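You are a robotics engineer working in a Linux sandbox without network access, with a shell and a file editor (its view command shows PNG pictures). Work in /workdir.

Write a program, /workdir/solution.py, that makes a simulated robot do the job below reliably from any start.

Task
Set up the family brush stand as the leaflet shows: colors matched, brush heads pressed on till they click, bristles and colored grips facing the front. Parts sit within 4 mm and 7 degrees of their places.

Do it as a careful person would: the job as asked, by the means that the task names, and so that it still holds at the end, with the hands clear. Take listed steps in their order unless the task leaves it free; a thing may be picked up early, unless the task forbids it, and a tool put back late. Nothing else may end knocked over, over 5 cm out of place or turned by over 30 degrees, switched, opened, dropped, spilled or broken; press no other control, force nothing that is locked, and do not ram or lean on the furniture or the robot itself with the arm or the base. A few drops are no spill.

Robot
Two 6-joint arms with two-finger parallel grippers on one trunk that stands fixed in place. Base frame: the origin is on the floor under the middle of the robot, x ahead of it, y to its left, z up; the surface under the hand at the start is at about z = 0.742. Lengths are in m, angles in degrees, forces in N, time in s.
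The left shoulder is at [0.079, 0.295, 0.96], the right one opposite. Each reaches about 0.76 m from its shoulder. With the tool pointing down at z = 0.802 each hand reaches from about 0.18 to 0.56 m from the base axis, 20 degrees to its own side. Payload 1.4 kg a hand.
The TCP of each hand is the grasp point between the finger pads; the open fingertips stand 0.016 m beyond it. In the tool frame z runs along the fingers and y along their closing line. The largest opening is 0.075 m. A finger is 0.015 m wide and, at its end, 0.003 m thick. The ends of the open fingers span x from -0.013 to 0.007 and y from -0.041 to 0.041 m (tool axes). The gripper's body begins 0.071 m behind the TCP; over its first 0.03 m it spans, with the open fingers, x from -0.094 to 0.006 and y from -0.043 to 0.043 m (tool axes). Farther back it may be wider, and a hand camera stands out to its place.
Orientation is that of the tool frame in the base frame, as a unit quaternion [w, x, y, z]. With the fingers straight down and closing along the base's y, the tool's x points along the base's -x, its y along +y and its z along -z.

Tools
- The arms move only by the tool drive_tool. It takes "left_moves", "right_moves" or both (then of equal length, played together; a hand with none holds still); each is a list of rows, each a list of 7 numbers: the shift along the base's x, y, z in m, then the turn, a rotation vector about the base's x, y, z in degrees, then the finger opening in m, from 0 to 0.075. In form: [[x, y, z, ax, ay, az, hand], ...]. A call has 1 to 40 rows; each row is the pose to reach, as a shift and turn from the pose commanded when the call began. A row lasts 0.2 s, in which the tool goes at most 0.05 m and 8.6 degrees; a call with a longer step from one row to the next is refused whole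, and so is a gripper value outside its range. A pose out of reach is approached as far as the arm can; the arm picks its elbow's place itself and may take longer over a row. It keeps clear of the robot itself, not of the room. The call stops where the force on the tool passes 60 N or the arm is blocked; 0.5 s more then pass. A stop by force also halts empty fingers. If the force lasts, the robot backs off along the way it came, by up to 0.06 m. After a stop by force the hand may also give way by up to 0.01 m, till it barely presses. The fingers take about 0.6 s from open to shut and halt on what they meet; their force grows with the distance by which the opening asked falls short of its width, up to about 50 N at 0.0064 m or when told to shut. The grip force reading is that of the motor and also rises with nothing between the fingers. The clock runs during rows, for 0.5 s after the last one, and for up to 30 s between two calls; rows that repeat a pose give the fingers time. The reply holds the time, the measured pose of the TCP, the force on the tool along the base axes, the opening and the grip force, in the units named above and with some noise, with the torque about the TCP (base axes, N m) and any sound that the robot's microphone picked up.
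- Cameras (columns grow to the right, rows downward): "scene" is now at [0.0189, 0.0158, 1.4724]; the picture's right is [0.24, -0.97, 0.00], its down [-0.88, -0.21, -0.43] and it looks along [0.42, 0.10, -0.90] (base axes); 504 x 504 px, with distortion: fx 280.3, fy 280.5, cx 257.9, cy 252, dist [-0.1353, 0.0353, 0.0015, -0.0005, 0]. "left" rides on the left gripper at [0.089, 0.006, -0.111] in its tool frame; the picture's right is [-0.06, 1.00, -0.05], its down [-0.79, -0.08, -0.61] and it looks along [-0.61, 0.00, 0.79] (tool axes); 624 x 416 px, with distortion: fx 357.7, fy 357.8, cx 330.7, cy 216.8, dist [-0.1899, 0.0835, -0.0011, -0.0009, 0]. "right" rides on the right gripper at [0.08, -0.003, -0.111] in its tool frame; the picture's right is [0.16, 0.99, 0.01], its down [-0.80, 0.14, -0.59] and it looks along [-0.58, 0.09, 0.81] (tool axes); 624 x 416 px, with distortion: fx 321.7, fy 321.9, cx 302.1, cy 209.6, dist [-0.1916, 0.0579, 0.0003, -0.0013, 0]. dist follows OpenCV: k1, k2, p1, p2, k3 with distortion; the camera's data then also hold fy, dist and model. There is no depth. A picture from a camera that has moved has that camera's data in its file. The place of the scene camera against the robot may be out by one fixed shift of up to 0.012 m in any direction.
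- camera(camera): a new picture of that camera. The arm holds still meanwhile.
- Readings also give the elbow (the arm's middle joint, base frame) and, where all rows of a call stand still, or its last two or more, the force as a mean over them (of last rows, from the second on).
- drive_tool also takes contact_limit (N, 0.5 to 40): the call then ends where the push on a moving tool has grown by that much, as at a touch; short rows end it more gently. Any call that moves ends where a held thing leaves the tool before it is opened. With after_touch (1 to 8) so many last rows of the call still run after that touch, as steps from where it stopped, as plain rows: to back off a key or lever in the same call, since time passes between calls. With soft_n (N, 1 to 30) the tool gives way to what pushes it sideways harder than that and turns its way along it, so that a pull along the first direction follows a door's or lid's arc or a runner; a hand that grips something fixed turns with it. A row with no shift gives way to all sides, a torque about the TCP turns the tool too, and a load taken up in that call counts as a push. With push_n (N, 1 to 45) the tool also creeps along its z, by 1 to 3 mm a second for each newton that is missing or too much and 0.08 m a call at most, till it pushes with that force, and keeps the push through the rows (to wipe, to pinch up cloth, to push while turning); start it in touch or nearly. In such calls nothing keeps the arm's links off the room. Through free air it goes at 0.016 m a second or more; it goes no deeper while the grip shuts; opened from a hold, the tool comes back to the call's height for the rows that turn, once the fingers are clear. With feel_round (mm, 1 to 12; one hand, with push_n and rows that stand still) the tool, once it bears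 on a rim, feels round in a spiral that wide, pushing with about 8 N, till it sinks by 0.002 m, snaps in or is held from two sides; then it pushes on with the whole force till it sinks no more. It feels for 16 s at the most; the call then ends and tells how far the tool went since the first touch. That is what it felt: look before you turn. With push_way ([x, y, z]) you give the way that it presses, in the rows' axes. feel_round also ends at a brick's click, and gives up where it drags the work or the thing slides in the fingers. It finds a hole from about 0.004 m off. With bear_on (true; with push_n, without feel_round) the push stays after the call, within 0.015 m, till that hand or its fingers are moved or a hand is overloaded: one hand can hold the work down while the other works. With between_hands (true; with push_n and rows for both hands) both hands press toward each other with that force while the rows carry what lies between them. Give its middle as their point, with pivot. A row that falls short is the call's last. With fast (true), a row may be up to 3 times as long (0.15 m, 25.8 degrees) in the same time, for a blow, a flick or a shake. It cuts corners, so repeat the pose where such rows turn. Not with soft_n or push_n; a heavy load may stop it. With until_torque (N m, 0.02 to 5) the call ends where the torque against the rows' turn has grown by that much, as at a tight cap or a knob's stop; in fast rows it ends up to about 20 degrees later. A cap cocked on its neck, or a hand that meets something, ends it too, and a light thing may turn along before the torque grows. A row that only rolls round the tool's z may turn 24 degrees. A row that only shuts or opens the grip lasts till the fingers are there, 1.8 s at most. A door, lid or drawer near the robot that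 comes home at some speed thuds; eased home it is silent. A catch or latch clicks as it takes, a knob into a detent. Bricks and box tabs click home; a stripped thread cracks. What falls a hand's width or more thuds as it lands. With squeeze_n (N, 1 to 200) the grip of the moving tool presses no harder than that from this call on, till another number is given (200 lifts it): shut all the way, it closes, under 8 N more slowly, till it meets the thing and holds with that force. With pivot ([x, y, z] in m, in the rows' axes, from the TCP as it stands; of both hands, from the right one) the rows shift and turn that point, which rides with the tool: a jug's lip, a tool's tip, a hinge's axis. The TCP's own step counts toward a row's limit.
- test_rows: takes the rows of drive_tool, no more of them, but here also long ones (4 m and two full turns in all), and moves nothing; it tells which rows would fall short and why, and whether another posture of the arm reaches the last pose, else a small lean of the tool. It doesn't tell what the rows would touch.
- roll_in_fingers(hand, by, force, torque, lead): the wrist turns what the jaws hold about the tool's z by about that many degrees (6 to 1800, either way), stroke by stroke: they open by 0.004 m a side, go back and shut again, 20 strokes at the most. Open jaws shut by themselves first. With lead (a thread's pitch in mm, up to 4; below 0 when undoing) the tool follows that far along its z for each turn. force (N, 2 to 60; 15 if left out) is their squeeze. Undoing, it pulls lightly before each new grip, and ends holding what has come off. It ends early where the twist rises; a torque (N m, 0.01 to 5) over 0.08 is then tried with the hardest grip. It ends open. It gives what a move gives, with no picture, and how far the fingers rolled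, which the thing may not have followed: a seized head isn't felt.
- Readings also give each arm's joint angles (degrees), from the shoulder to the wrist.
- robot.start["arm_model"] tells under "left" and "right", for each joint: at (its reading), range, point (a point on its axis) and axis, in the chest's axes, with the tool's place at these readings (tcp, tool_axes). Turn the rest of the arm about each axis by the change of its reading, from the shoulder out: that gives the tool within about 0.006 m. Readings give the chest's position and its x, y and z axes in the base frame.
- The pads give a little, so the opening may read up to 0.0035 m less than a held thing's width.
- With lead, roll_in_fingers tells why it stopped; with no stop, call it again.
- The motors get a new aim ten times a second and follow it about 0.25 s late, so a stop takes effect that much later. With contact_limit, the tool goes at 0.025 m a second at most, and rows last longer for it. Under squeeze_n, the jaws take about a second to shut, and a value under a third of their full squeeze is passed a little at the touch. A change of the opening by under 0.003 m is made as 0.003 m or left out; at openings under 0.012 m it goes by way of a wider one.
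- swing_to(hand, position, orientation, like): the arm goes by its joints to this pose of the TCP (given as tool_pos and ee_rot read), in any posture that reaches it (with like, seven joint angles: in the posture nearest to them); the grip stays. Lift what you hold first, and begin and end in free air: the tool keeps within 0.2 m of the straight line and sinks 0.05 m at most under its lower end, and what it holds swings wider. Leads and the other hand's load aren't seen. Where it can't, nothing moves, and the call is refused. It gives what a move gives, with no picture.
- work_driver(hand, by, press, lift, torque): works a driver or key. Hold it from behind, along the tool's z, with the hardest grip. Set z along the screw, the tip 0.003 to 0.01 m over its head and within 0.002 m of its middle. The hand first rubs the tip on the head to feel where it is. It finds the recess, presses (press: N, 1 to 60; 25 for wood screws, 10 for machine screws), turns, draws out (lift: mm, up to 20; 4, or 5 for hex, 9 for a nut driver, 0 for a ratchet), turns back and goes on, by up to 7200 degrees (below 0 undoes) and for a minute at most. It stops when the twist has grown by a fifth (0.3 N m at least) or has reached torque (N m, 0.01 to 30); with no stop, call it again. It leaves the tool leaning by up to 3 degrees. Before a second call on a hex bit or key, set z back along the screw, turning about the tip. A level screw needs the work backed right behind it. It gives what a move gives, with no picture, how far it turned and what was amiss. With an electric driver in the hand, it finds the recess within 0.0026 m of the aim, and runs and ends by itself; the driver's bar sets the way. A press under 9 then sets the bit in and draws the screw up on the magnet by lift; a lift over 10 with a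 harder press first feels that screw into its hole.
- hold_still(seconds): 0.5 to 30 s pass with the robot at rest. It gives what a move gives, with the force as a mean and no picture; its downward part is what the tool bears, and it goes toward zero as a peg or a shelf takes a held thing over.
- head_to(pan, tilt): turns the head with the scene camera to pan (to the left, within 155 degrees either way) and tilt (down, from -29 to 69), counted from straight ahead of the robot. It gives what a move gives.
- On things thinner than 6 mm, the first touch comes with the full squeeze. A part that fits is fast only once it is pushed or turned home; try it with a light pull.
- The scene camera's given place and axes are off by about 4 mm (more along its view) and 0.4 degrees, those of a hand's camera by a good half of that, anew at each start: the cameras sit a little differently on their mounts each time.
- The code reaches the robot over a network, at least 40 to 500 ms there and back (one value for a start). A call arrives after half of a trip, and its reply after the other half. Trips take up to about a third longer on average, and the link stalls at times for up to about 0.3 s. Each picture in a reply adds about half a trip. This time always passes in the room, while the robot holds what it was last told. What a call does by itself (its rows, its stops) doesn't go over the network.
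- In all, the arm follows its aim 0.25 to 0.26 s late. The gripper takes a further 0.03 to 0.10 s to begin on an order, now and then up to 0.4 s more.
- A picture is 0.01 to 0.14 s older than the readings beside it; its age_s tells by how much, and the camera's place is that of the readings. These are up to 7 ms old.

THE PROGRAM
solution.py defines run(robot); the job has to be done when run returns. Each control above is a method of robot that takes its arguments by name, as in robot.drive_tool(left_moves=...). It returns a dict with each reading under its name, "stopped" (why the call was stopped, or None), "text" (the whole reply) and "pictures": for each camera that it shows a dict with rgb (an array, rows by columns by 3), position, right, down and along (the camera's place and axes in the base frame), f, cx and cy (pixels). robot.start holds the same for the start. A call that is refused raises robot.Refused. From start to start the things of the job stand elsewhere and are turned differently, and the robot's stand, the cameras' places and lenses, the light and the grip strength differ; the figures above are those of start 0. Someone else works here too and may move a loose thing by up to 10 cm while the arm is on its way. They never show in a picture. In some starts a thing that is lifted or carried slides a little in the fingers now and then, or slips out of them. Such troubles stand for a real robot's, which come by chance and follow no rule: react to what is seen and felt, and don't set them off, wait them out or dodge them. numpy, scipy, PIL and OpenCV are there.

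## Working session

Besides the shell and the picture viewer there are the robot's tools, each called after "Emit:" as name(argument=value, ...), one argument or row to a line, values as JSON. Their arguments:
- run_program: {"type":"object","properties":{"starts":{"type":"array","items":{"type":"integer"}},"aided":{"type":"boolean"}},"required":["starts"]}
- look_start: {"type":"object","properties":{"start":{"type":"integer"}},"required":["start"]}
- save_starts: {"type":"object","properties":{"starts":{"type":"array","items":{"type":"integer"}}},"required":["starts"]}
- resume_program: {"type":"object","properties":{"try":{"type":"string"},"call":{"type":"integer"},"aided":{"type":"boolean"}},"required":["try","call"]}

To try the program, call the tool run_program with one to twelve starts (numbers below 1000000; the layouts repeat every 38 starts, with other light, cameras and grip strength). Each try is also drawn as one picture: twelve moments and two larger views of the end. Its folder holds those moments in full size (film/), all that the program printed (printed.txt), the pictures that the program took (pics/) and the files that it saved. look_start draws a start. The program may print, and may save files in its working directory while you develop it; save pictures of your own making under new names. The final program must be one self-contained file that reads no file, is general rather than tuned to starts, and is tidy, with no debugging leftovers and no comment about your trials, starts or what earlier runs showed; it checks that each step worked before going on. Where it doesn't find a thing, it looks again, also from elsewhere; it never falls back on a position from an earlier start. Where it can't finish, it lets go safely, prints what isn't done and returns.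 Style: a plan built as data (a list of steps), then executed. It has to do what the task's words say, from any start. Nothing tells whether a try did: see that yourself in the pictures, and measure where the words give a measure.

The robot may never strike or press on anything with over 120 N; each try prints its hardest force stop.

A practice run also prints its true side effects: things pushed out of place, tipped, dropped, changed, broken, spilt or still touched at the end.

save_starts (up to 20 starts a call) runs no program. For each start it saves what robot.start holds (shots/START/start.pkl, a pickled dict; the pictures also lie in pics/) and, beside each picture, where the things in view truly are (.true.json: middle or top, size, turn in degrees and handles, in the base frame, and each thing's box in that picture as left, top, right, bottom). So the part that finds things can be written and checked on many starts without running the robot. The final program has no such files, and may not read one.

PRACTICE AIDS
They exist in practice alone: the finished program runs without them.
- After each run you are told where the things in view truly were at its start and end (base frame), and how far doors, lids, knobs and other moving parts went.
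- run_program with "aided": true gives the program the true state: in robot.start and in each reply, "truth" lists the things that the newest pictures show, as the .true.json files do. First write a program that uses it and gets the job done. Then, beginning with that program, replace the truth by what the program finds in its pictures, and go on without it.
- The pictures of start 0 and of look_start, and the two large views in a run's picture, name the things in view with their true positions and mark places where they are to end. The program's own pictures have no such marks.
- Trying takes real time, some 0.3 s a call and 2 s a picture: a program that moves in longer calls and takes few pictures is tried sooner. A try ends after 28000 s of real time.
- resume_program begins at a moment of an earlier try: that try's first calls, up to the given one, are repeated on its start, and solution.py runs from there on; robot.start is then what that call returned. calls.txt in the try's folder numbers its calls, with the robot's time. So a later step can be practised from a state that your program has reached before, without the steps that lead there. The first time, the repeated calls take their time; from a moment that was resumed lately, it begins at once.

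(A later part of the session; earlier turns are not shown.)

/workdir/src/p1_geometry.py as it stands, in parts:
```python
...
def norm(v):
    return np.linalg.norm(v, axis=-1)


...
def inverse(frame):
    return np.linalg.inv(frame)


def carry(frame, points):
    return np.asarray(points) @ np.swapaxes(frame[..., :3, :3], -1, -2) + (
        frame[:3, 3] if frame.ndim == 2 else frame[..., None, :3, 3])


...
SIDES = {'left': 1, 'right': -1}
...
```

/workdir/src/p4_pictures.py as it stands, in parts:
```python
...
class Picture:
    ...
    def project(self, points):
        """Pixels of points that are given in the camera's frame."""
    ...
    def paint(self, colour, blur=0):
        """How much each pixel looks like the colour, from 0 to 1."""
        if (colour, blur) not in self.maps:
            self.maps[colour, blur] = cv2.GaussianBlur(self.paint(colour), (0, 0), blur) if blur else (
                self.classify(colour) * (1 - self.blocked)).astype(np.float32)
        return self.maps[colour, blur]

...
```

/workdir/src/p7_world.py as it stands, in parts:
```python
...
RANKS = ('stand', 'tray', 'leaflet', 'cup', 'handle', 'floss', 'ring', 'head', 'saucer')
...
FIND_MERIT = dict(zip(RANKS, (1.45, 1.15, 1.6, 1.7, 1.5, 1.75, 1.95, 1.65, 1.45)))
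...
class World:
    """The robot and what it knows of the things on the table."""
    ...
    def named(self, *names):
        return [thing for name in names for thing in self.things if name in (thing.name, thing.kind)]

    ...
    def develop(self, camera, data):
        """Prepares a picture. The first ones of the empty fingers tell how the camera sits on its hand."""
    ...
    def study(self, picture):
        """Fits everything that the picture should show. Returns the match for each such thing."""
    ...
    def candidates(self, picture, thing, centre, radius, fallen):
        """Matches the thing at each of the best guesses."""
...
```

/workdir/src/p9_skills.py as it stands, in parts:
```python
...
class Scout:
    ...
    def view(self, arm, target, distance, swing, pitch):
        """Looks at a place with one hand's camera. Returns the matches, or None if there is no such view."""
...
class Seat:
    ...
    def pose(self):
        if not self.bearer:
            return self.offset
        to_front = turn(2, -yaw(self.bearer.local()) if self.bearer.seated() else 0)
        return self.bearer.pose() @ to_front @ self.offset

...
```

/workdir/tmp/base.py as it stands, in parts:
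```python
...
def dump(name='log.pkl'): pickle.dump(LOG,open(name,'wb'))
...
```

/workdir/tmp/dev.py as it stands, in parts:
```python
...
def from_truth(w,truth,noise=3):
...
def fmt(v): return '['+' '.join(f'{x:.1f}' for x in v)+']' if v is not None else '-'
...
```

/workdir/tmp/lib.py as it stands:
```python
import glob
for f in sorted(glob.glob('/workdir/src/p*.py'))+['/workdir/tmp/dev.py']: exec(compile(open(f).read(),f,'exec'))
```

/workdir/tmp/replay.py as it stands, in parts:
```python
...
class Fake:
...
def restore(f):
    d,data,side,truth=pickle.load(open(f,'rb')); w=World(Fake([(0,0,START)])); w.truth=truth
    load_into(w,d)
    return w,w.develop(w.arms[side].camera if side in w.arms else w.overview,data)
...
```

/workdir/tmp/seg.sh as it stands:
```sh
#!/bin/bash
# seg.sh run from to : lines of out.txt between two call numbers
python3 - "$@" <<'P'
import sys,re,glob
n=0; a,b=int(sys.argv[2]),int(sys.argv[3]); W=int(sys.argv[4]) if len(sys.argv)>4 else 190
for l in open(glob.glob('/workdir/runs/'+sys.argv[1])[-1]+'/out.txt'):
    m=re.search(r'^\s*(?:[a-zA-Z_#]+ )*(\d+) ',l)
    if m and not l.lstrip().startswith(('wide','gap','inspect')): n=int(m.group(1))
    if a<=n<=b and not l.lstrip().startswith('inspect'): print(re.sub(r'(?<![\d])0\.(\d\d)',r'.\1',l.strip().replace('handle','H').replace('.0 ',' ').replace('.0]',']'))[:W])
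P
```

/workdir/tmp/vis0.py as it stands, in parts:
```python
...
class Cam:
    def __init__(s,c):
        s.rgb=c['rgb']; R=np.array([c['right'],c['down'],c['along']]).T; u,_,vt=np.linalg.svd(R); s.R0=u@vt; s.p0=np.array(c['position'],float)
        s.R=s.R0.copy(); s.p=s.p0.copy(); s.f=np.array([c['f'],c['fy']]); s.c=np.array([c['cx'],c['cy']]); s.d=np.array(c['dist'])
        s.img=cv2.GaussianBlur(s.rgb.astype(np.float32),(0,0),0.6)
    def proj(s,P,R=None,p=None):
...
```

Emit:
run_program(
  starts=[31,71,68,39,42,44,50,51,52,70],
  aided=true,
)

```text
start 31: the program ran to its end; ended at 1551 s after 565 calls; force stops 0; side effects: none; picture: runs/043_start31/film.png
truly, at the start (base frame, m): family brush stand middle [0.41, 0.058, 0.77], turned 19.0 degrees; pink toothbrush handle middle [0.371, 0.412, 0.837], turned 166.0 degrees; pink ring middle [0.442, -0.272, 0.758], turned 41.0 degrees; blue toothbrush handle middle [0.359, 0.471, 0.837], turned 7.0 degrees; blue ring middle [0.344, -0.232, 0.757], turned -35.0 degrees; green toothbrush handle middle [0.383, 0.354, 0.837], turned -140.0 degrees; green ring middle [0.339, -0.132, 0.757], turned 81.0 degrees; floss box middle [0.229, 0.46, 0.776], turned -95.0 degrees; gray drip saucer middle [0.318, -0.185, 0.761], turned -118.0 degrees; yellow rinsing cup middle [0.275, 0.369, 0.793], turned 4.0 degrees; brush head middle [0.434, -0.098, 0.79], turned -81.0 degrees; brush head middle [0.41, -0.159, 0.79], turned -78.0 degrees; brush head middle [0.424, -0.247, 0.79], turned -96.0 degrees; handle tray middle [0.307, 0.4, 0.757], turned -79.0 degrees; brush head tray middle [0.371, -0.186, 0.761], turned -79.0 degrees
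truly, at the end (base frame, m): family brush stand middle [0.41, 0.058, 0.77], turned 19.0 degrees; pink toothbrush handle middle [0.303, 0.02, 0.857], turned 19.0 degrees; pink ring middle [0.595, -0.384, 0.758], turned 16.0 degrees; blue toothbrush handle middle [0.352, 0.039, 0.857], turned 19.0 degrees; blue ring middle [0.353, 0.039, 0.915], turned 9.0 degrees; green toothbrush handle middle [0.402, 0.056, 0.857], turned 23.0 degrees; green ring middle [0.402, 0.056, 0.915], turned 98.0 degrees; floss box middle [0.447, 0.071, 0.796], turned -161.0 degrees; gray drip saucer middle [0.507, 0.093, 0.781], turned -75.0 degrees; yellow rinsing cup middle [0.508, 0.095, 0.817], turned -27.0 degrees; brush head middle [0.358, -0.024, 0.756], turned 136.0 degrees; brush head middle [0.505, -0.068, 0.757], turned -74.0 degrees; brush head middle [0.322, -0.17, 0.756], turned -77.0 degrees; handle tray middle [0.307, 0.401, 0.757], turned -79.0 degrees; blue pajama top middle [0.488, 0.668, 0.779], its own corners (two of the hem, then the upper outer ends) [[0.511, 0.68, 0.761], [0.488, 0.686, 0.751], [0.416, 0.746, 0.75], [0.529, 0.573, 0.765]], the middle of its top edge [0.44, 0.642, 0.751], 22% lying open; brush head tray middle [0.565, -0.276, 0.761], turned -103.0 degrees

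start 71: the program ran to its end; ended at 1235 s after 686 calls; force stops 0; side effects: none; picture: runs/043_start71/film.png
truly, at the start (base frame, m): family brush stand middle [0.525, 0.013, 0.752], turned -2.0 degrees; pink toothbrush handle middle [0.532, 0.373, 0.819], turned 41.0 degrees; pink ring middle [0.489, -0.382, 0.735], turned 173.0 degrees; blue toothbrush handle middle [0.531, 0.313, 0.819], turned -112.0 degrees; blue ring middle [0.439, -0.167, 0.739], turned 11.0 degrees; green toothbrush handle middle [0.529, 0.253, 0.819], turned 136.0 degrees; green ring middle [0.398, -0.3, 0.739], turned -170.0 degrees; floss box middle [0.445, 0.331, 0.758], turned -99.0 degrees; gray drip saucer middle [0.407, -0.225, 0.742], turned -93.0 degrees; yellow rinsing cup middle [0.409, 0.286, 0.775], turned -109.0 degrees; brush head middle [0.516, -0.185, 0.775], turned -49.0 degrees; brush head middle [0.504, -0.268, 0.771], turned -74.0 degrees; brush head middle [0.506, -0.303, 0.775], turned -95.0 degrees; handle tray middle [0.466, 0.314, 0.739], turned -91.0 degrees; brush head tray middle [0.448, -0.238, 0.743], turned -95.0 degrees
truly, at the end (base frame, m): family brush stand middle [0.525, 0.013, 0.752], turned -2.0 degrees; pink toothbrush handle middle [0.412, 0.016, 0.839], turned -3.0 degrees; blue toothbrush handle middle [0.465, 0.014, 0.839], turned -2.0 degrees; green toothbrush handle middle [0.516, 0.013, 0.839], turned -3.0 degrees; green ring middle [0.516, 0.013, 0.897], turned -70.0 degrees; floss box middle [0.565, 0.011, 0.778], turned 178.0 degrees; gray drip saucer middle [0.629, 0.01, 0.762], turned -40.0 degrees; yellow rinsing cup middle [0.629, 0.009, 0.799], turned -152.0 degrees; brush head middle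 [0.516, 0.012, 0.938], turned 0.0 degrees; brush head middle [0.465, 0.013, 0.939], turned -1.0 degrees; brush head middle [0.412, 0.015, 0.937], turned -2.0 degrees; handle tray middle [0.465, 0.314, 0.739], turned -91.0 degrees; brush head tray middle [0.448, -0.239, 0.743], turned -95.0 degrees

start 68: the program ran to its end; ended at 1560 s after 848 calls; force stops 0; side effects: none; picture: runs/043_start68/film.png
truly, at the start (base frame, m): family brush stand middle [0.433, 0.026, 0.766], turned 112.0 degrees; pink toothbrush handle middle [0.418, 0.235, 0.833], turned 128.0 degrees; pink ring middle [0.401, -0.399, 0.749], turned -76.0 degrees; blue toothbrush handle middle [0.42, 0.295, 0.833], turned -10.0 degrees; blue ring middle [0.268, -0.337, 0.753], turned 18.0 degrees; green toothbrush handle middle [0.422, 0.355, 0.833], turned -146.0 degrees; green ring middle [0.359, -0.205, 0.753], turned 50.0 degrees; floss box middle [0.337, 0.329, 0.772], turned 111.0 degrees; gray drip saucer middle [0.272, -0.263, 0.756], turned -180.0 degrees; yellow rinsing cup middle [0.301, 0.269, 0.789], turned -142.0 degrees; brush head middle [0.404, -0.206, 0.79], turned -95.0 degrees; brush head middle [0.399, -0.266, 0.79], turned -95.0 degrees; brush head middle [0.394, -0.326, 0.79], turned -95.0 degrees; brush head tray middle [0.336, -0.261, 0.757], turned -95.0 degrees; handle tray middle [0.355, 0.297, 0.753], turned -92.0 degrees; toothbrush leaflet middle [0.727, 0.007, 0.877], turned -99.0 degrees
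truly, at the end (base frame, m): family brush stand middle [0.433, 0.026, 0.766], turned 111.0 degrees; pink toothbrush handle middle [0.473, -0.078, 0.853], turned 113.0 degrees; pink ring middle [0.473, -0.078, 0.911], turned -48.0 degrees; blue toothbrush handle middle [0.455, -0.029, 0.853], turned 112.0 degrees; blue ring middle [0.455, -0.029, 0.911], turned -36.0 degrees; green toothbrush handle middle [0.435, 0.018, 0.853], turned 113.0 degrees; green ring middle [0.435, 0.018, 0.911], turned 79.0 degrees; floss box middle [0.418, 0.063, 0.792], turned -69.0 degrees; gray drip saucer middle [0.394, 0.123, 0.776], turned -153.0 degrees; yellow rinsing cup middle [0.395, 0.125, 0.813], turned -159.0 degrees; brush head middle [0.474, -0.078, 0.952], turned 111.0 degrees; brush head middle [0.456, -0.029, 0.952], turned 112.0 degrees; brush head middle [0.437, 0.019, 0.952], turned 112.0 degrees; handle tray middle [0.353, 0.294, 0.753], turned -92.0 degrees; brush head tray middle [0.338, -0.256, 0.757], turned -94.0 degrees; blue pajama top middle [0.608, 0.534, 0.774], its own corners (two of the hem, then the upper outer ends) [[0.633, 0.542, 0.757], [0.612, 0.552, 0.746], [0.555, 0.626, 0.746], [0.627, 0.433, 0.76]], the middle of its top edge [0.556, 0.52, 0.746], 22% lying open

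start 39: the program ran to its end; ended at 1319 s after 710 calls; force stops 0; side effects: none; picture: runs/043_start39/film.png
truly, at the start (base frame, m): family brush stand middle [0.565, 0.154, 0.755], turned -89.0 degrees; pink toothbrush handle middle [0.506, 0.475, 0.822], turned -59.0 degrees; pink ring middle [0.481, -0.152, 0.742], turned -152.0 degrees; blue toothbrush handle middle [0.516, 0.416, 0.822], turned -123.0 degrees; blue ring middle [0.489, -0.09, 0.742], turned -52.0 degrees; green toothbrush handle middle [0.525, 0.357, 0.822], turned -24.0 degrees; green ring middle [0.493, -0.248, 0.742], turned -63.0 degrees; floss box middle [0.421, 0.442, 0.761], turned -123.0 degrees; gray drip saucer middle [0.428, -0.16, 0.746], turned 7.0 degrees; yellow rinsing cup middle [0.408, 0.385, 0.778], turned 22.0 degrees; brush head middle [0.545, -0.121, 0.779], turned -97.0 degrees; brush head middle [0.538, -0.181, 0.779], turned -64.0 degrees; brush head middle [0.524, -0.228, 0.775], turned -109.0 degrees; handle tray middle [0.451, 0.406, 0.742], turned -81.0 degrees; brush head tray middle [0.475, -0.173, 0.746], turned -97.0 degrees
truly, at the end (base frame, m): family brush stand middle [0.565, 0.154, 0.755], turned -89.0 degrees; pink toothbrush handle middle [0.563, 0.266, 0.842], turned -89.0 degrees; pink ring middle [0.563, 0.266, 0.9], turned -113.0 degrees; blue toothbrush handle middle [0.564, 0.214, 0.842], turned -90.0 degrees; green toothbrush handle middle [0.564, 0.163, 0.842], turned -89.0 degrees; green ring middle [0.564, 0.163, 0.9], turned -60.0 degrees; floss box middle [0.566, 0.114, 0.781], turned -89.0 degrees; gray drip saucer middle [0.567, 0.051, 0.766], turned 33.0 degrees; yellow rinsing cup middle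 [0.567, 0.052, 0.802], turned -20.0 degrees; brush head middle [0.563, 0.163, 0.941], turned -86.0 degrees; brush head middle [0.562, 0.214, 0.941], turned -89.0 degrees; brush head middle [0.561, 0.266, 0.941], turned -88.0 degrees; handle tray middle [0.451, 0.406, 0.742], turned -81.0 degrees; brush head tray middle [0.476, -0.176, 0.746], turned -97.0 degrees

start 42: the program ran to its end; ended at 1941 s after 1049 calls; force stops 0; side effects: none; picture: runs/043_start42/film.png
truly, at the start (base frame, m): family brush stand middle [0.559, 0.076, 0.758], turned 160.0 degrees; pink toothbrush handle middle [0.513, 0.289, 0.825], turned 33.0 degrees; pink ring middle [0.423, -0.296, 0.745], turned 20.0 degrees; blue toothbrush handle middle [0.529, 0.408, 0.825], turned 11.0 degrees; blue ring middle [0.511, -0.172, 0.745], turned 54.0 degrees; green ring middle [0.469, -0.29, 0.745], turned 88.0 degrees; floss box middle [0.549, 0.481, 0.76], turned -72.0 degrees; gray drip saucer middle [0.444, -0.237, 0.749], turned -136.0 degrees; yellow rinsing cup middle [0.399, 0.324, 0.781], turned 9.0 degrees; brush head middle [0.534, -0.149, 0.778], turned -65.0 degrees; brush head middle [0.558, -0.237, 0.778], turned -87.0 degrees; brush head middle [0.576, -0.277, 0.782], turned -81.0 degrees; handle tray middle [0.457, 0.356, 0.745], turned -97.0 degrees; brush head tray middle [0.504, -0.228, 0.749], turned -81.0 degrees
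truly, at the end (base frame, m): family brush stand middle [0.557, 0.075, 0.758], turned 159.0 degrees; pink toothbrush handle middle [0.661, 0.036, 0.845], turned 157.0 degrees; blue toothbrush handle middle [0.613, 0.054, 0.845], turned 160.0 degrees; green toothbrush handle middle [0.564, 0.072, 0.845], turned 160.0 degrees; green ring middle [0.564, 0.072, 0.903], turned 119.0 degrees; floss box middle [0.52, 0.09, 0.784], turned 159.0 degrees; gray drip saucer middle [0.46, 0.112, 0.769], turned -118.0 degrees; yellow rinsing cup middle [0.46, 0.114, 0.805], turned -32.0 degrees; brush head middle [0.662, 0.037, 0.944], turned 159.0 degrees; brush head middle [0.613, 0.056, 0.944], turned 159.0 degrees; brush head middle [0.565, 0.073, 0.944], turned 158.0 degrees; handle tray middle [0.455, 0.357, 0.745], turned -98.0 degrees; brush head tray middle [0.504, -0.226, 0.749], turned -82.0 degrees

start 44: the program ran to its end; ended at 1107 s after 536 calls; force stops 0; side effects: none; picture: runs/043_start44/film.png
truly, at the start (base frame, m): family brush stand middle [0.438, 0.124, 0.761], turned -63.0 degrees; pink toothbrush handle middle [0.406, 0.415, 0.828], turned -91.0 degrees; pink ring middle [0.364, -0.109, 0.748], turned -67.0 degrees; blue toothbrush handle middle [0.397, 0.475, 0.828], turned 107.0 degrees; blue ring middle [0.381, -0.19, 0.748], turned 71.0 degrees; green toothbrush handle middle [0.415, 0.356, 0.828], turned 30.0 degrees; green ring middle [0.339, -0.248, 0.748], turned 91.0 degrees; floss box middle [0.257, 0.423, 0.767], turned 91.0 degrees; gray drip saucer middle [0.324, -0.148, 0.752], turned -31.0 degrees; yellow rinsing cup middle [0.293, 0.352, 0.784], turned -4.0 degrees; brush head middle [0.431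, -0.107, 0.781], turned -75.0 degrees; brush head middle [0.423, -0.189, 0.785], turned -97.0 degrees; brush head middle [0.423, -0.232, 0.781], turned -98.0 degrees; brush head tray middle [0.36, -0.181, 0.752], turned -97.0 degrees; handle tray middle [0.342, 0.406, 0.748], turned -82.0 degrees
truly, at the end (base frame, m): family brush stand middle [0.438, 0.124, 0.761], turned -63.0 degrees; pink toothbrush handle middle [0.388, 0.224, 0.848], turned -63.0 degrees; pink ring middle [0.388, 0.224, 0.906], turned 12.0 degrees; blue toothbrush handle middle [0.411, 0.178, 0.848], turned -64.0 degrees; blue ring middle [0.411, 0.178, 0.906], turned 83.0 degrees; green toothbrush handle middle [0.434, 0.131, 0.848], turned -63.0 degrees; green ring middle [0.435, 0.131, 0.906], turned 141.0 degrees; floss box middle [0.456, 0.088, 0.787], turned -63.0 degrees; gray drip saucer middle [0.485, 0.032, 0.772], turned 15.0 degrees; yellow rinsing cup middle [0.485, 0.033, 0.808], turned -87.0 degrees; brush head middle [0.433, 0.131, 0.947], turned -63.0 degrees; brush head middle [0.409, 0.177, 0.947], turned -65.0 degrees; brush head middle [0.387, 0.223, 0.947], turned -62.0 degrees; handle tray middle [0.342, 0.406, 0.748], turned -82.0 degrees; brush head tray middle [0.363, -0.182, 0.752], turned -98.0 degrees; blue pajama top middle [0.547, 0.652, 0.77], its own corners (two of the hem, then the upper outer ends) [[0.572, 0.662, 0.752], [0.549, 0.67, 0.742], [0.482, 0.736, 0.741], [0.58, 0.554, 0.756]], the middle of its top edge [0.497, 0.631, 0.742], 22% lying open

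start 50: the program ran to its end; ended at 1804 s after 927 calls; force stops 0; side effects: none; picture: runs/043_start50/film.png
truly, at the start (base frame, m): family brush stand middle [0.544, 0.103, 0.765], turned 177.0 degrees; pink toothbrush handle middle [0.554, 0.375, 0.832], turned -139.0 degrees; pink ring middle [0.488, -0.094, 0.752], turned 14.0 degrees; blue toothbrush handle middle [0.543, 0.316, 0.832], turned 109.0 degrees; blue ring middle [0.463, -0.149, 0.752], turned 6.0 degrees; green toothbrush handle middle [0.565, 0.434, 0.832], turned -94.0 degrees; green ring middle [0.381, -0.129, 0.752], turned -20.0 degrees; floss box middle [0.433, 0.531, 0.767], turned 77.0 degrees; gray drip saucer middle [0.365, -0.191, 0.755], turned 116.0 degrees; yellow rinsing cup middle [0.452, 0.366, 0.788], turned -26.0 degrees; brush head middle [0.543, -0.149, 0.784], turned -132.0 degrees; brush head middle [0.51, -0.21, 0.784], turned -121.0 degrees; brush head middle [0.469, -0.273, 0.784], turned -148.0 degrees; handle tray middle [0.49, 0.387, 0.752], turned -101.0 degrees; brush head tray middle [0.448, -0.172, 0.756], turned -113.0 degrees
truly, at the end (base frame, m): family brush stand middle [0.544, 0.103, 0.765], turned 177.0 degrees; pink toothbrush handle middle [0.656, 0.098, 0.852], turned 177.0 degrees; blue toothbrush handle middle [0.604, 0.101, 0.852], turned -180.0 degrees; blue ring middle [0.604, 0.1, 0.91], turned 34.0 degrees; green toothbrush handle middle [0.552, 0.103, 0.852], turned 178.0 degrees; green ring middle [0.552, 0.103, 0.91], turned -3.0 degrees; floss box middle [0.504, 0.105, 0.791], turned -3.0 degrees; gray drip saucer middle [0.44, 0.108, 0.775], turned 145.0 degrees; yellow rinsing cup middle [0.439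, 0.109, 0.812], turned -67.0 degrees; brush head middle [0.656, 0.1, 0.95], turned 178.0 degrees; brush head middle [0.604, 0.102, 0.95], turned 177.0 degrees; brush head middle [0.552, 0.104, 0.951], turned 178.0 degrees; handle tray middle [0.489, 0.388, 0.752], turned -101.0 degrees; brush head tray middle [0.449, -0.172, 0.756], turned -114.0 degrees

start 51: the program ran to its end; ended at 1345 s after 742 calls; force stops 0; side effects: none; picture: runs/043_start51/film.png
truly, at the start (base frame, m): family brush stand middle [0.557, 0.024, 0.754], turned -135.0 degrees; pink toothbrush handle middle [0.551, 0.32, 0.821], turned -30.0 degrees; pink ring middle [0.485, -0.33, 0.741], turned 23.0 degrees; blue toothbrush handle middle [0.539, 0.378, 0.821], turned -150.0 degrees; blue ring middle [0.461, -0.223, 0.741], turned -54.0 degrees; green toothbrush handle middle [0.564, 0.261, 0.821], turned -74.0 degrees; green ring middle [0.447, -0.324, 0.741], turned 110.0 degrees; floss box middle [0.462, 0.345, 0.76], turned 15.0 degrees; gray drip saucer middle [0.55, -0.403, 0.741], turned -93.0 degrees; yellow rinsing cup middle [0.451, 0.274, 0.778], turned -27.0 degrees; brush head middle [0.556, -0.179, 0.774], turned -86.0 degrees; brush head middle [0.54, -0.258, 0.778], turned -86.0 degrees; brush head middle [0.544, -0.318, 0.778], turned -86.0 degrees; handle tray middle [0.488, 0.306, 0.741], turned -78.0 degrees; brush head tray middle [0.476, -0.263, 0.745], turned -86.0 degrees
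truly, at the end (base frame, m): family brush stand middle [0.556, 0.025, 0.754], turned -134.0 degrees; pink toothbrush handle middle [0.633, 0.106, 0.841], turned -133.0 degrees; blue toothbrush handle middle [0.597, 0.068, 0.841], turned -134.0 degrees; blue ring middle [0.597, 0.068, 0.899], turned -32.0 degrees; green toothbrush handle middle [0.561, 0.032, 0.841], turned -137.0 degrees; green ring middle [0.561, 0.032, 0.899], turned 148.0 degrees; floss box middle [0.528, -0.003, 0.78], turned 46.0 degrees; gray drip saucer middle [0.482, -0.049, 0.765], turned -20.0 degrees; yellow rinsing cup middle [0.481, -0.048, 0.802], turned -64.0 degrees; brush head middle [0.632, 0.107, 0.94], turned -134.0 degrees; brush head middle [0.596, 0.069, 0.94], turned -136.0 degrees; brush head middle [0.56, 0.033, 0.94], turned -134.0 degrees; handle tray middle [0.485, 0.306, 0.741], turned -78.0 degrees; brush head tray middle [0.481, -0.261, 0.745], turned -85.0 degrees

start 52: the program ran to its end; ended at 1220 s after 656 calls; force stops 0; side effects: none; picture: runs/043_start52/film.png
truly, at the start (base frame, m): family brush stand middle [0.501, 0.112, 0.763], turned -17.0 degrees; pink toothbrush handle middle [0.443, 0.299, 0.83], turned -130.0 degrees; pink ring middle [0.459, -0.188, 0.75], turned -63.0 degrees; blue toothbrush handle middle [0.434, 0.358, 0.83], turned -164.0 degrees; blue ring middle [0.446, -0.104, 0.75], turned -53.0 degrees; green toothbrush handle middle [0.425, 0.418, 0.83], turned 60.0 degrees; green ring middle [0.409, -0.324, 0.746], turned 135.0 degrees; floss box middle [0.48, 0.502, 0.765], turned 66.0 degrees; gray drip saucer middle [0.371, -0.239, 0.753], turned -54.0 degrees; yellow rinsing cup middle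 [0.349, 0.286, 0.786], turned 158.0 degrees; brush head middle [0.494, -0.13, 0.786], turned -88.0 degrees; brush head middle [0.479, -0.211, 0.782], turned -57.0 degrees; brush head middle [0.483, -0.252, 0.782], turned -83.0 degrees; handle tray middle [0.37, 0.349, 0.75], turned -82.0 degrees; brush head tray middle [0.433, -0.191, 0.754], turned -88.0 degrees
truly, at the end (base frame, m): family brush stand middle [0.501, 0.112, 0.763], turned -17.0 degrees; pink toothbrush handle middle [0.393, 0.144, 0.85], turned -15.0 degrees; pink ring middle [0.392, 0.143, 0.908], turned -39.0 degrees; blue toothbrush handle middle [0.443, 0.13, 0.85], turned -17.0 degrees; blue ring middle [0.443, 0.13, 0.908], turned -35.0 degrees; green toothbrush handle middle [0.492, 0.114, 0.85], turned -17.0 degrees; green ring middle [0.492, 0.115, 0.908], turned 170.0 degrees; floss box middle [0.539, 0.101, 0.789], turned 164.0 degrees; gray drip saucer middle [0.6, 0.083, 0.773], turned -21.0 degrees; yellow rinsing cup middle [0.598, 0.084, 0.81], turned 163.0 degrees; brush head middle [0.492, 0.113, 0.948], turned -17.0 degrees; brush head middle [0.443, 0.128, 0.948], turned -16.0 degrees; brush head middle [0.392, 0.142, 0.949], turned -16.0 degrees; handle tray middle [0.368, 0.349, 0.75], turned -81.0 degrees; brush head tray middle [0.433, -0.192, 0.754], turned -88.0 degrees; blue pajama top middle [0.583, 0.637, 0.771], its own corners (two of the hem, then the upper outer ends) [[0.607, 0.648, 0.754], [0.584, 0.655, 0.743], [0.516, 0.72, 0.743], [0.618, 0.539, 0.757]], the middle of its top edge [0.533, 0.615, 0.743], 22% lying open

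start 70: the program ran to its end; ended at 279 s after 113 calls; force stops 0; side effects: none; picture: runs/043_start70/film.png
truly, at the start (base frame, m): family brush stand middle [0.523, 0.107, 0.753], turned -108.0 degrees; pink toothbrush handle middle [0.478, 0.34, 0.82], turned -125.0 degrees; pink ring middle [0.424, -0.25, 0.74], turned 137.0 degrees; blue toothbrush handle middle [0.495, 0.397, 0.82], turned -56.0 degrees; blue ring middle [0.371, -0.242, 0.74], turned -73.0 degrees; green toothbrush handle middle [0.512, 0.455, 0.82], turned -144.0 degrees; green ring middle [0.487, -0.121, 0.74], turned -27.0 degrees; floss box middle [0.546, 0.543, 0.755], turned -3.0 degrees; gray drip saucer middle [0.456, -0.174, 0.744], turned 73.0 degrees; yellow rinsing cup middle [0.366, 0.404, 0.776], turned 137.0 degrees; brush head middle [0.538, -0.12, 0.777], turned -97.0 degrees; brush head middle [0.531, -0.18, 0.777], turned -97.0 degrees; brush head middle [0.513, -0.25, 0.773], turned -69.0 degrees; brush head tray middle [0.468, -0.172, 0.744], turned -97.0 degrees; handle tray middle [0.433, 0.416, 0.74], turned -106.0 degrees
truly, at the end (base frame, m): family brush stand middle [0.523, 0.107, 0.753], turned -108.0 degrees; pink toothbrush handle middle [0.478, 0.34, 0.82], turned -125.0 degrees; pink ring middle [0.424, -0.25, 0.74], turned 137.0 degrees; blue toothbrush handle middle [0.495, 0.397, 0.82], turned -56.0 degrees; green toothbrush handle middle [0.512, 0.455, 0.82], turned -144.0 degrees; green ring middle [0.487, -0.121, 0.74], turned -27.0 degrees; floss box middle [0.546, 0.543, 0.755], turned -3.0 degrees; gray drip saucer middle [0.456, -0.174, 0.744], turned 73.0 degrees; yellow rinsing cup middle [0.366, 0.404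, 0.776], turned 137.0 degrees; brush head middle [0.538, -0.12, 0.777], turned -97.0 degrees; brush head middle [0.531, -0.18, 0.777], turned -97.0 degrees; brush head middle [0.513, -0.25, 0.773], turned -69.0 degrees; handle tray middle [0.433, 0.416, 0.74], turned -106.0 degrees; brush head tray middle [0.468, -0.172, 0.744], turned -97.0 degrees
```

```bash
cd /workdir; python3 tmp/judge.py '043*' | cut -c1-170; N=40 python3 tmp/ev.py '043_*' | sed 's/D:[a-z]*[0-9]* | //g; s/## [0-9]* heard: snap | //g' | cut -c1-520; tmp/seg.sh '043_*t70' 0 60 150 | head -50
```

```text
043_start31 FAIL [523.2   4. ] snaps 0 pink ring 523.2mm 0deg t1 Stopped because neither hand can bring the pink ring to its place. Not done: rings onto their handles; gr
043_start39 OK [2. 3.] snaps 3
043_start42 OK [1.7 2. ] snaps 3
043_start44 OK [1.7 2. ] snaps 3
043_start50 OK [1.9 3. ] snaps 3
043_start51 OK [3.4 3. ] snaps 3
043_start52 OK [3.4 2. ] snaps 3
043_start68 OK [2. 2.] snaps 3
043_start70 FAIL [507.6  75. ] snaps 0 pink toothbrush handle 150.8mm 17deg t0 pink ring 507.6mm 0deg t0 blue toothbrush handle 238.4mm 52deg t0 blue ring 467.9mm 0deg t0
043_start71 OK [1.5 2. ] snaps 3
== 043_start31
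MOVED head 343-345 [ 4.  1. -1.] | ## 346 heard: thud, thud, thud | ## stopped 346 stopped in row 19 (right hand): the held thing left the tool; the commanded pose is now the mea | TROUBLE 347 the right arm was stopped in row 19 (right hand): the held thing left the tool; the commanded pose | MOVED head 345-354 [190. -91. -23.] | TROUBLE 423 neither hand can bring the pink ring to its place plan_carry | TROUBLE 552 neither hand can bring the pink ring to its place plan_carry | TROUBLE 554 neither hand can bring the
== 043_start39
TROUBLE 196 the blue handle may have turned grasp, grasp, reach, reach, confirm | BLOCKED 375 green ring 6.5 for 0 | MOVED head 398-406 [ 3. -3.  0.] | BLOCKED 466 pink ring 6.7 for 0 | D:c709
== 043_start42
BLOCKED 199 pink handle 18.0 for 10 | BLOCKED 649 green ring 6.1 for 0 | TROUBLE 780 the place is out of reach insert, insert, hover, travel, go, trace | D:c1048
== 043_start44
TROUBLE 176 the blue handle may have turned grasp, grasp, reach, reach, confirm | MOVED head 323-328 [ 3. -1. -1.] | D:c535
== 043_start50
BLOCKED 596 green ring 5.9 for 0 | D:c926
== 043_start51
MOVED handle 276-278 [-3.  0.  0.] | MOVED head 327-332 [5. 2. 1.] | ## stopped 535 stopped in row 15 (left hand): the arm was blocked; the commanded pose is now the measured one | TROUBLE 581 the head may have turned grasp, grasp, reach, reach, confirm | D:c741
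== 043_start52
BLOCKED 336 green ring 6.2 for 0 | BLOCKED 394 blue ring 6.7 for 0 | BLOCKED 427 pink ring 6.2 for 0 | D:c655
== 043_start68
MOVED handle 183-185 [-1. -3.  0.] | BLOCKED 284 blue handle 16.2 for 10 | BLOCKED 314 blue handle 15.1 for 10 | MOVED head 462-470 [3. 2. 1.] | MOVED head 502-510 [1. 5. 0.] | MOVED head 571-573 [-3. -1.  0.] | D:c847
== 043_start70
Stopped because the saucer is nowhere to be seen. Not done: find the stand and the parts; floss into its slot;
== 043_start71
TROUBLE 87 the saucer is not where it was grasp, grasp, reach, reach, confirm | D:c685
found 4 leaflet 2.46 [761.7 54.5 744.9] -
found 4 stand 2.00 [533.2 114.7 741.7] [10.2 7.7 9.7 0.1]
found 4 tray 2.00 [476 -165.8 741] [8 6.2 2 0.2]
found 4 tray 1.53 [438.8 416.6 741.9] [5.8 0.6 6.9 -0.1]
6 l
8 l
found 8 cup 1.96 [370.3 404.6 744.2] [4.3 0.6 8 0]
found 8 floss 2.76 [546.8 543.4 740.2] [0.8 0.4 8.2 0.4]
found 8 blue H 1.81 [497.9 398.9 744.1] [2.9 1.9 8.1 -3.5]
found 8 green H 1.94 [513.2 456.3 744] [1.2 1.3 8 1.8]
10 l
12 l
found 12 pink H 1.68 [482.1 339.9 743.8] [4.2 -0.1 7.8 -9.3]
14 l
16 l
19 r
21 r
found 21 pink ring 2.02 [424.1 -247.7 742.6] [0.1 2.3 6.7 0]
found 21 blue ring 2.50 [371.7 -240.5 742.5] [0.7 1.5 6.6 0]
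found 21 green ring 2.11 [488.5 -119.1 742.5] [1.5 1.9 6.6 0]
found 21 head 1.97 [515.5 -248.1 744.1] [1.1 1.4 7.9 -6.1]
found 21 head 1.85 [547.3 -115.3 744.1] [7.8 4.9 3.9 2.8]
found 21 head 1.88 [537.5 -176.5 745.2] [5 3.7 4.9 7.3]
23 r
25 r
27 r
29 r
31 r
34 l
36 l
38 l
40 l
42 l
44 l
46 l
48 l
50 l
53 r
55 r
57 r
60 l
```

```bash
cd /workdir/tmp; cat > t.py <<'E'
from replay import *
ims=[]
for n in (21,23,25,27,29,31):
    w,p=restore(f'/workdir/runs/043_start70/s{n:03d}.pkl'); w.study(p); t=w.named('saucer')[0]; eye=p.camera.pose()
    ms=list(w.candidates(p,t,np.array([470,-170]),220,False))
    print(n,round(p.wood,2),*[f"{fmt((eye@m.view)[:2,3])}({m.quality:.2f},{m.score:.2f},s{m.share:.1f})" for m in ms[:3]])
    u=p.project(carry(inverse(eye),[458,-172,750])).astype(int); c=lambda a:cv2.resize(cv2.getRectSubPix(a.astype(np.float32),(110,110),tuple(map(float,u))),(200,200))[::-1,::-1]
    ims.append(np.vstack([c(p.rgb[...,::-1]),*[np.dstack([c(p.paint(k))*255]*3) for k in('grey','teal')]]))
    print('   saucer hsv',[np.median(k[u[1]-8:u[1]+8,u[0]-8:u[0]+8]).round(2) for k in p.hsv], p.rgb[u[1],u[0]],'tray',p.rgb[u[1]+45,u[0]],[k[u[1]+45,u[0]].round(2) for k in p.hsv])
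cv2.imwrite('a.png',np.hstack(ims))
E
python3 t.py | sed 's/np.float32//g'
```

```text
21 0.37 [455.3 -172.7](0.52,0.78,s1.0) [481.0 -2.0](0.55,0.57,s0.9) [455.7 -172.7](0.53,0.89,s0.8)
   saucer hsv [(140.01), (0.08), (1.0)] [238. 255. 243.] tray [144. 198. 194.] [(175.44), (0.27), (0.78)]
23 0.37 [457.2 -172.8](0.48,0.74,s1.0) [457.2 -173.0](0.50,0.74,s1.0) [494.5 -35.5](0.41,0.36,s0.6)
   saucer hsv [(134.92), (0.1), (0.97)] [226. 251. 231.] tray [136. 193. 189.] [(175.4), (0.29), (0.76)]
25 0.39 [456.1 -172.9](0.48,0.73,s1.0) [475.6 2.8](0.42,0.54,s1.0) [456.1 -172.5](0.51,0.79,s0.8)
   saucer hsv [(135.99), (0.11), (0.96)] [225. 250. 231.] tray [121. 170. 164.] [(172.82), (0.28), (0.66)]
27 0.38 [457.1 -172.3](0.66,0.77,s1.0) [455.8 -173.7](0.34,0.74,s1.0) [389.2 -93.8](0.18,0.30,s1.0)
   saucer hsv [(125.43), (0.1), (0.86)] [202. 222. 204.] tray [133. 179. 174.] [(172.84), (0.26), (0.7)]
29 0.39 [456.7 -173.2](0.48,0.69,s1.0) [477.9 6.9](0.45,0.72,s0.6) [456.7 -173.2](0.49,0.70,s1.0)
   saucer hsv [(132.82), (0.1), (0.92)] [215. 239. 220.] tray [123. 176. 172.] [(175.69), (0.3), (0.69)]
31 0.34 [456.5 -173.0](0.40,0.71,s1.0) [490.4 -17.2](0.51,0.67,s1.0) [457.5 -173.3](0.42,0.75,s1.0)
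   saucer hsv [(152.04), (0.05), (1.0)] [246. 254. 253.] tray [154. 214. 210.] [(176.31), (0.28), (0.84)][ WARN:0@3.490] global loadsave.cpp:1063 imwrite_ Unsupported depth image for selected encoder is fallbacked to CV_8U.
```

View /workdir/tmp/a.png

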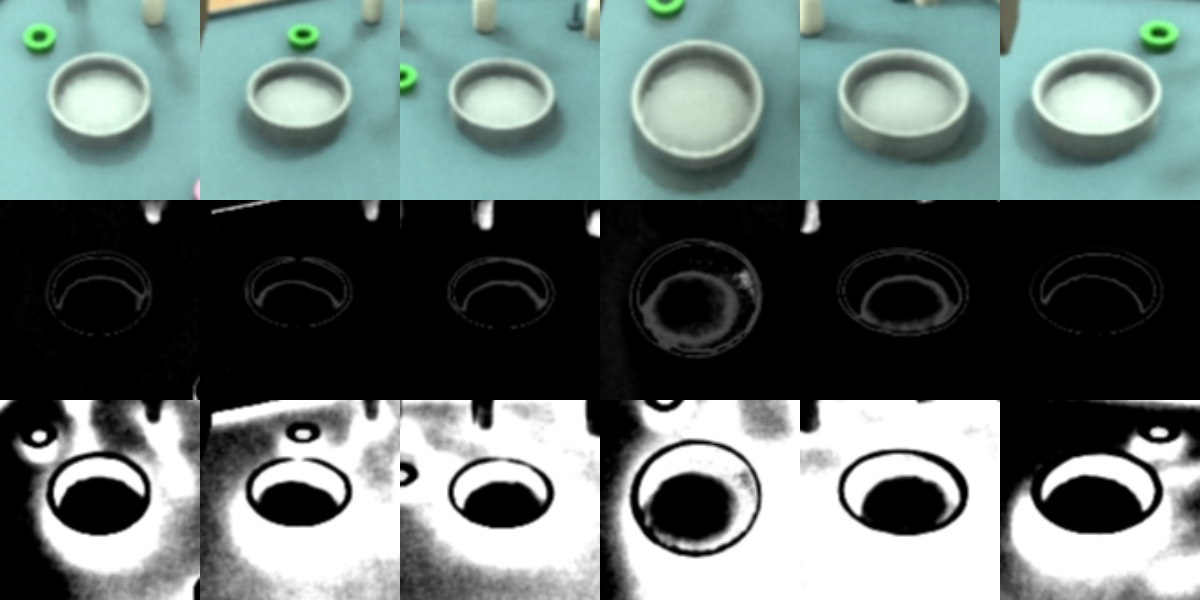

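Emit:
save_starts(
  starts=[70,200,201,202,203,204,205,206,207,208,209,210,211,212,213,214,215,216,217,218],
)

```text
shots/70: start.pkl, pics/000_scene.true.json, pics/000_right.true.json, pics/000_left.true.json
shots/200: start.pkl, pics/000_scene.true.json, pics/000_right.true.json, pics/000_left.true.json
shots/201: start.pkl, pics/000_scene.true.json, pics/000_right.true.json, pics/000_left.true.json
shots/202: start.pkl, pics/000_scene.true.json, pics/000_right.true.json, pics/000_left.true.json
shots/203: start.pkl, pics/000_scene.true.json, pics/000_right.true.json, pics/000_left.true.json
shots/204: start.pkl, pics/000_scene.true.json, pics/000_right.true.json, pics/000_left.true.json
shots/205: start.pkl, pics/000_scene.true.json, pics/000_right.true.json, pics/000_left.true.json
shots/206: start.pkl, pics/000_scene.true.json, pics/000_right.true.json, pics/000_left.true.json
shots/207: start.pkl, pics/000_scene.true.json, pics/000_right.true.json, pics/000_left.true.json
shots/208: start.pkl, pics/000_scene.true.json, pics/000_right.true.json, pics/000_left.true.json
shots/209: start.pkl, pics/000_scene.true.json, pics/000_right.true.json, pics/000_left.true.json
shots/210: start.pkl, pics/000_scene.true.json, pics/000_right.true.json, pics/000_left.true.json
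shots/211: start.pkl, pics/000_scene.true.json, pics/000_right.true.json, pics/000_left.true.json
shots/212: start.pkl, pics/000_scene.true.json, pics/000_right.true.json, pics/000_left.true.json
shots/213: start.pkl, pics/000_scene.true.json, pics/000_right.true.json, pics/000_left.true.json
shots/214: start.pkl, pics/000_scene.true.json, pics/000_right.true.json, pics/000_left.true.json
shots/215: start.pkl, pics/000_scene.true.json, pics/000_right.true.json, pics/000_left.true.json
shots/216: start.pkl, pics/000_scene.true.json, pics/000_right.true.json, pics/000_left.true.json
shots/217: start.pkl, pics/000_scene.true.json, pics/000_right.true.json, pics/000_left.true.json
shots/218: start.pkl, pics/000_scene.true.json, pics/000_right.true.json, pics/000_left.true.json
```

```bash
cd /workdir; cat tmp/det.py | head -40; sed -n '/^class Camera/,/^class Match/p' src/p5_filter.py; ls shots/pics | head -8; head -c 700 $(ls shots/pics/*right*true* | head -1)
```

```text
from replay import *
for f in sys.argv[1:]:
    for n,w,p in replay(f+'/calls.pkl',False):
        if not w.things:
            G=dict(scene=[w.add('leaflet'),w.add('stand'),w.add('tray'),w.add('tray')],left=[w.add('cup'),w.add('floss')]+[w.add('handle',c) for c in COLOURS],right=[w.add('ring',c) for c in COLOURS]+[w.add('saucer')]+[w.add('head') for c in COLOURS])
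        t0=time.time(); ms=w.study(p); s=''
        for t in G[p.camera.name]:
            if t.base is None:
                c=dict(leaflet=[680,80],stand=[490,80],tray=[420,80])[t.kind] if not p.camera.arm else max(G['scene'][2:],key=lambda x:x.place()[1]*SIDES[p.camera.name]).place()
                m=w.find(p,t,np.array(c,float),230 if t.kind!='tray' else 480); s+=f' {t.name}:'+(f'{m.merit:.2f}' if m else '-')
                oth=[x.merit for x in w.tried if x.share>.55 and (not m or norm(x.view[:3,3]-m.view[:3,3])>12 or t.kind=='stand' and norm(difference(x.view,m.view)[3:])>20)]; s+=f'/{max(oth+[0]):.2f}'
                if m: ms[t]=m
        overlay(w,p,ms,f'{f}/r{n:03d}')
        if s: print(n,p.camera.name,f'{time.time()-t0:.1f}s',s)
    print(f,*[f"{t.name.replace(' ','')}{t.seen}{nearest(w,t,w.truth).round(0).astype(int) if nearest(w,t,w.truth) is not None else None}" for t in w.things])
class Camera:
    """A camera on a hand, or the scene camera if arm is None."""

    def __init__(self, state, name, data, arm=None):
        self.state, self.name, self.arm = state, name, arm
        given, self.scope = Picture(data, self).given, data['cy'] / data['fy']
        self.mount = inverse(arm.read) @ given if arm else given
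        self.floor = np.array([5e-4, 5e-4, 4e-3, 0.15, 0.15, 0.15]) * (1 if arm else 3)
        self.slots = state.add([1.8, 1.8, 2.4, 0.2, 0.2, 0.2] if arm else [8, 8, 8, 0.6, 0.6, 0.6])
        self.shake = [0.15, 0.15, 0.15, 0.04, 0.04, 0.04] if arm else [1, 1, 1, 0.1, 0.1, 0.1]
        self.jitter, self.finger_views = state.add(self.shake), 0

    def receive(self, data):
        picture = Picture(data, self)
        self.state.fade(self.jitter, self.shake)
        if self.arm:
            self.arm.note(picture.given @ inverse(self.mount))
        else:
            self.mount = picture.given
        return picture

    def block_fingers(self, picture):
        for corners in self.finger_pieces():
            pixels = picture.project(carry(inverse(self.local()), corners))
            cv2.fillConvexPoly(picture.blocked, cv2.convexHull(np.round(pixels).astype(np.int32)), 1)
        picture.blocked, picture.maps = cv2.dilate(picture.blocked, np.ones((5, 5))), {}

    def finger_pieces(self):
        half = self.arm.gap / 2
        for side in (1, -1):
            for piece in zip(FINGER, FINGER[1:]):
                yield np.array([(x, side * (half + y), z) for z, back, thick in piece
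                                for x in (FINGER_FRONT, back) for y in (0, thick)])
        yield np.array([(x, y, z) for x in (8, -90) for y in (-half - 24, half + 24, 42, -42) for z in (-69, -95)])

    def local(self):
        return nudge(self.mount, self.state.x[self.slots])

    def pose(self):
        frame = self.arm.pose() @ self.local() if self.arm else self.local()
        return frame @ nudge(np.eye(4), self.state.x[self.jitter])

    def rows(self):
        shaken = self.state.pick(self.jitter, both(self.pose()))
        if not self.arm:
            return shaken + self.state.pick(self.slots)
        tool = self.arm.pose()
        return (shaken + self.state.pick(self.slots, both(tool))
                + lever(tool[:3, :3] @ self.local()[:3, 3]) @ self.arm.rows())

    def view(self, thing):
        """The thing's pose in this camera's frame, and how it changes with the filter's state."""
        eye, frame = self.pose(), thing.pose()
        return inverse(eye) @ frame, both(eye).T @ (thing.rows() - lever(frame[:3, 3] - eye[:3, 3]) @ self.rows())


class Match:ls: cannot access 'shots/pics': No such file or directory
ls: cannot access 'shots/pics/*right*true*': No such file or directory
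```

Emit:
save_starts(
  starts=[219,220,221,222,223,224,225,226,227,228,229,230,231,232,233,234,235,236,237,238],
)

```text
shots/219: start.pkl, pics/000_scene.true.json, pics/000_right.true.json, pics/000_left.true.json
shots/220: start.pkl, pics/000_scene.true.json, pics/000_right.true.json, pics/000_left.true.json
shots/221: start.pkl, pics/000_scene.true.json, pics/000_right.true.json, pics/000_left.true.json
shots/222: start.pkl, pics/000_scene.true.json, pics/000_right.true.json, pics/000_left.true.json
shots/223: start.pkl, pics/000_scene.true.json, pics/000_right.true.json, pics/000_left.true.json
shots/224: start.pkl, pics/000_scene.true.json, pics/000_right.true.json, pics/000_left.true.json
shots/225: start.pkl, pics/000_scene.true.json, pics/000_right.true.json, pics/000_left.true.json
shots/226: start.pkl, pics/000_scene.true.json, pics/000_right.true.json, pics/000_left.true.json
shots/227: start.pkl, pics/000_scene.true.json, pics/000_right.true.json, pics/000_left.true.json
shots/228: start.pkl, pics/000_scene.true.json, pics/000_right.true.json, pics/000_left.true.json
shots/229: start.pkl, pics/000_scene.true.json, pics/000_right.true.json, pics/000_left.true.json
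shots/230: start.pkl, pics/000_scene.true.json, pics/000_right.true.json, pics/000_left.true.json
shots/231: start.pkl, pics/000_scene.true.json, pics/000_right.true.json, pics/000_left.true.json
shots/232: start.pkl, pics/000_scene.true.json, pics/000_right.true.json, pics/000_left.true.json
shots/233: start.pkl, pics/000_scene.true.json, pics/000_right.true.json, pics/000_left.true.json
shots/234: start.pkl, pics/000_scene.true.json, pics/000_right.true.json, pics/000_left.true.json
shots/235: start.pkl, pics/000_scene.true.json, pics/000_right.true.json, pics/000_left.true.json
shots/236: start.pkl, pics/000_scene.true.json, pics/000_right.true.json, pics/000_left.true.json
shots/237: start.pkl, pics/000_scene.true.json, pics/000_right.true.json, pics/000_left.true.json
shots/238: start.pkl, pics/000_scene.true.json, pics/000_right.true.json, pics/000_left.true.json
```

Emit:
save_starts(
  starts=[239,240,241,242,243,244,245,246,247,248,249,250,251,252,253,254,255,256,257,258],
)

```text
shots/239: start.pkl, pics/000_scene.true.json, pics/000_right.true.json, pics/000_left.true.json
shots/240: start.pkl, pics/000_scene.true.json, pics/000_right.true.json, pics/000_left.true.json
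shots/241: start.pkl, pics/000_scene.true.json, pics/000_right.true.json, pics/000_left.true.json
shots/242: start.pkl, pics/000_scene.true.json, pics/000_right.true.json, pics/000_left.true.json
shots/243: start.pkl, pics/000_scene.true.json, pics/000_right.true.json, pics/000_left.true.json
shots/244: start.pkl, pics/000_scene.true.json, pics/000_right.true.json, pics/000_left.true.json
shots/245: start.pkl, pics/000_scene.true.json, pics/000_right.true.json, pics/000_left.true.json
shots/246: start.pkl, pics/000_scene.true.json, pics/000_right.true.json, pics/000_left.true.json
shots/247: start.pkl, pics/000_scene.true.json, pics/000_right.true.json, pics/000_left.true.json
shots/248: start.pkl, pics/000_scene.true.json, pics/000_right.true.json, pics/000_left.true.json
shots/249: start.pkl, pics/000_scene.true.json, pics/000_right.true.json, pics/000_left.true.json
shots/250: start.pkl, pics/000_scene.true.json, pics/000_right.true.json, pics/000_left.true.json
shots/251: start.pkl, pics/000_scene.true.json, pics/000_right.true.json, pics/000_left.true.json
shots/252: start.pkl, pics/000_scene.true.json, pics/000_right.true.json, pics/000_left.true.json
shots/253: start.pkl, pics/000_scene.true.json, pics/000_right.true.json, pics/000_left.true.json
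shots/254: start.pkl, pics/000_scene.true.json, pics/000_right.true.json, pics/000_left.true.json
shots/255: start.pkl, pics/000_scene.true.json, pics/000_right.true.json, pics/000_left.true.json
shots/256: start.pkl, pics/000_scene.true.json, pics/000_right.true.json, pics/000_left.true.json
shots/257: start.pkl, pics/000_scene.true.json, pics/000_right.true.json, pics/000_left.true.json
shots/258: start.pkl, pics/000_scene.true.json, pics/000_right.true.json, pics/000_left.true.json
```

```bash
cd /workdir; head -c 500 shots/70/pics/000_right.true.json; echo; cat > tmp/bench.py <<'E'
from replay import *
import json,os
from multiprocessing import Pool
cv2.setNumThreads(1)
def load(s):
    st=pickle.load(open(f'/workdir/shots/{s}/start.pkl','rb')); T={}
    for f in glob.glob(f'/workdir/shots/{s}/pics/*.true.json'):
        j=json.load(open(f))
        for t in (j if isinstance(j,list) else j['things']):
            if 'size' in t: T[t['name'],tuple(t['centre'])]=t
    if not any('stand' in k[0] for k in T): return None
    w=World(Fake([(0,0,st)])); w.truth=list(T.values()); from_truth(w,w.truth,1); return w,st
def one(s):
    r=load(s); out=[]
    if not r: return out
    w,st=r
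    for side in SIDES:
        p=w.develop(w.arms[side].camera,st['pictures'][side]); ms=w.study(p); ms=w.study(p)
        for t,m in ms.items():
            if m.share>0.85 and m.quality>.4: out.append((t.kind,s,side[0],m.merit,m.quality,t.name,norm(m.view[:3,3])))
    return out
if __name__=='__main__':
    S=[d for d in os.listdir('/workdir/shots') if glob.glob(f'/workdir/shots/{d}/pics/*.true.json')]
    R=sum(Pool(2).map(one,S),[]); print(len(S)); pickle.dump(R,open('bench.pkl','wb'))
    for k in RANKS:
        r=sorted([x for x in R if x[0]==k],key=lambda x:x[3])
        if r: print(k,len(r),'need',FIND_MERIT[k],'pct',np.percentile([x[3] for x in r],[10,50]).round(2),*[f'{x[1]}{x[2]}{x[5][0]}:{x[3]:.2f}/{x[4]:.2f}' for x in r[:7]])
E
cd tmp; time python3 bench.py
```

```text
{"time_s": 0.0, "things": [{"name": "family brush stand", "centre": [0.523, 0.107, 0.753], "size": [0.29, 0.09, 0.042], "yaw": -108.0, "tilt": 0, "foot_top_z": [0.732, 0.774], "box": [545, 179, 668, 269]}, {"name": "pink toothbrush handle", "centre": [0.478, 0.34, 0.82], "size": [0.028, 0.028, 0.168], "yaw": -125.0, "tilt": 0, "foot_top_z": [0.736, 0.904]}, {"name": "pink ring", "centre": [0.424, -0.25, 0.74], "size": [0.018, 0.018, 0.008], "yaw": 137.0, "tilt": 0, "foot_top_z": [0.736, 0.744], multiprocessing.pool.RemoteTraceback: 
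"""
Traceback (most recent call last):
  File "/workdir/tmp/bench.py", line 14, in one
    r=load(s); out=[]
  File "/workdir/tmp/bench.py", line 6, in load
    st=pickle.load(open(f'/workdir/shots/{s}/start.pkl','rb')); T={}
                   ~~~~^^^^^^^^^^^^^^^^^^^^^^^^^^^^^^^^^^^^^^
FileNotFoundError: [Errno 2] No such file or directory: '/workdir/shots/75/start.pkl'
"""

The above exception was the direct cause of the following exception:

Traceback (most recent call last):
  File "/workdir/tmp/bench.py", line 24, in <module>
    R=sum(Pool(2).map(one,S),[]); print(len(S)); pickle.dump(R,open('bench.pkl','wb'))
          ~~~~~~~~~~~^^^^^^^
FileNotFoundError: [Errno 2] No such file or directory: '/workdir/shots/75/start.pkl'

real	1m12.245s
user	2m2.179s
sys	0m2.837s
```

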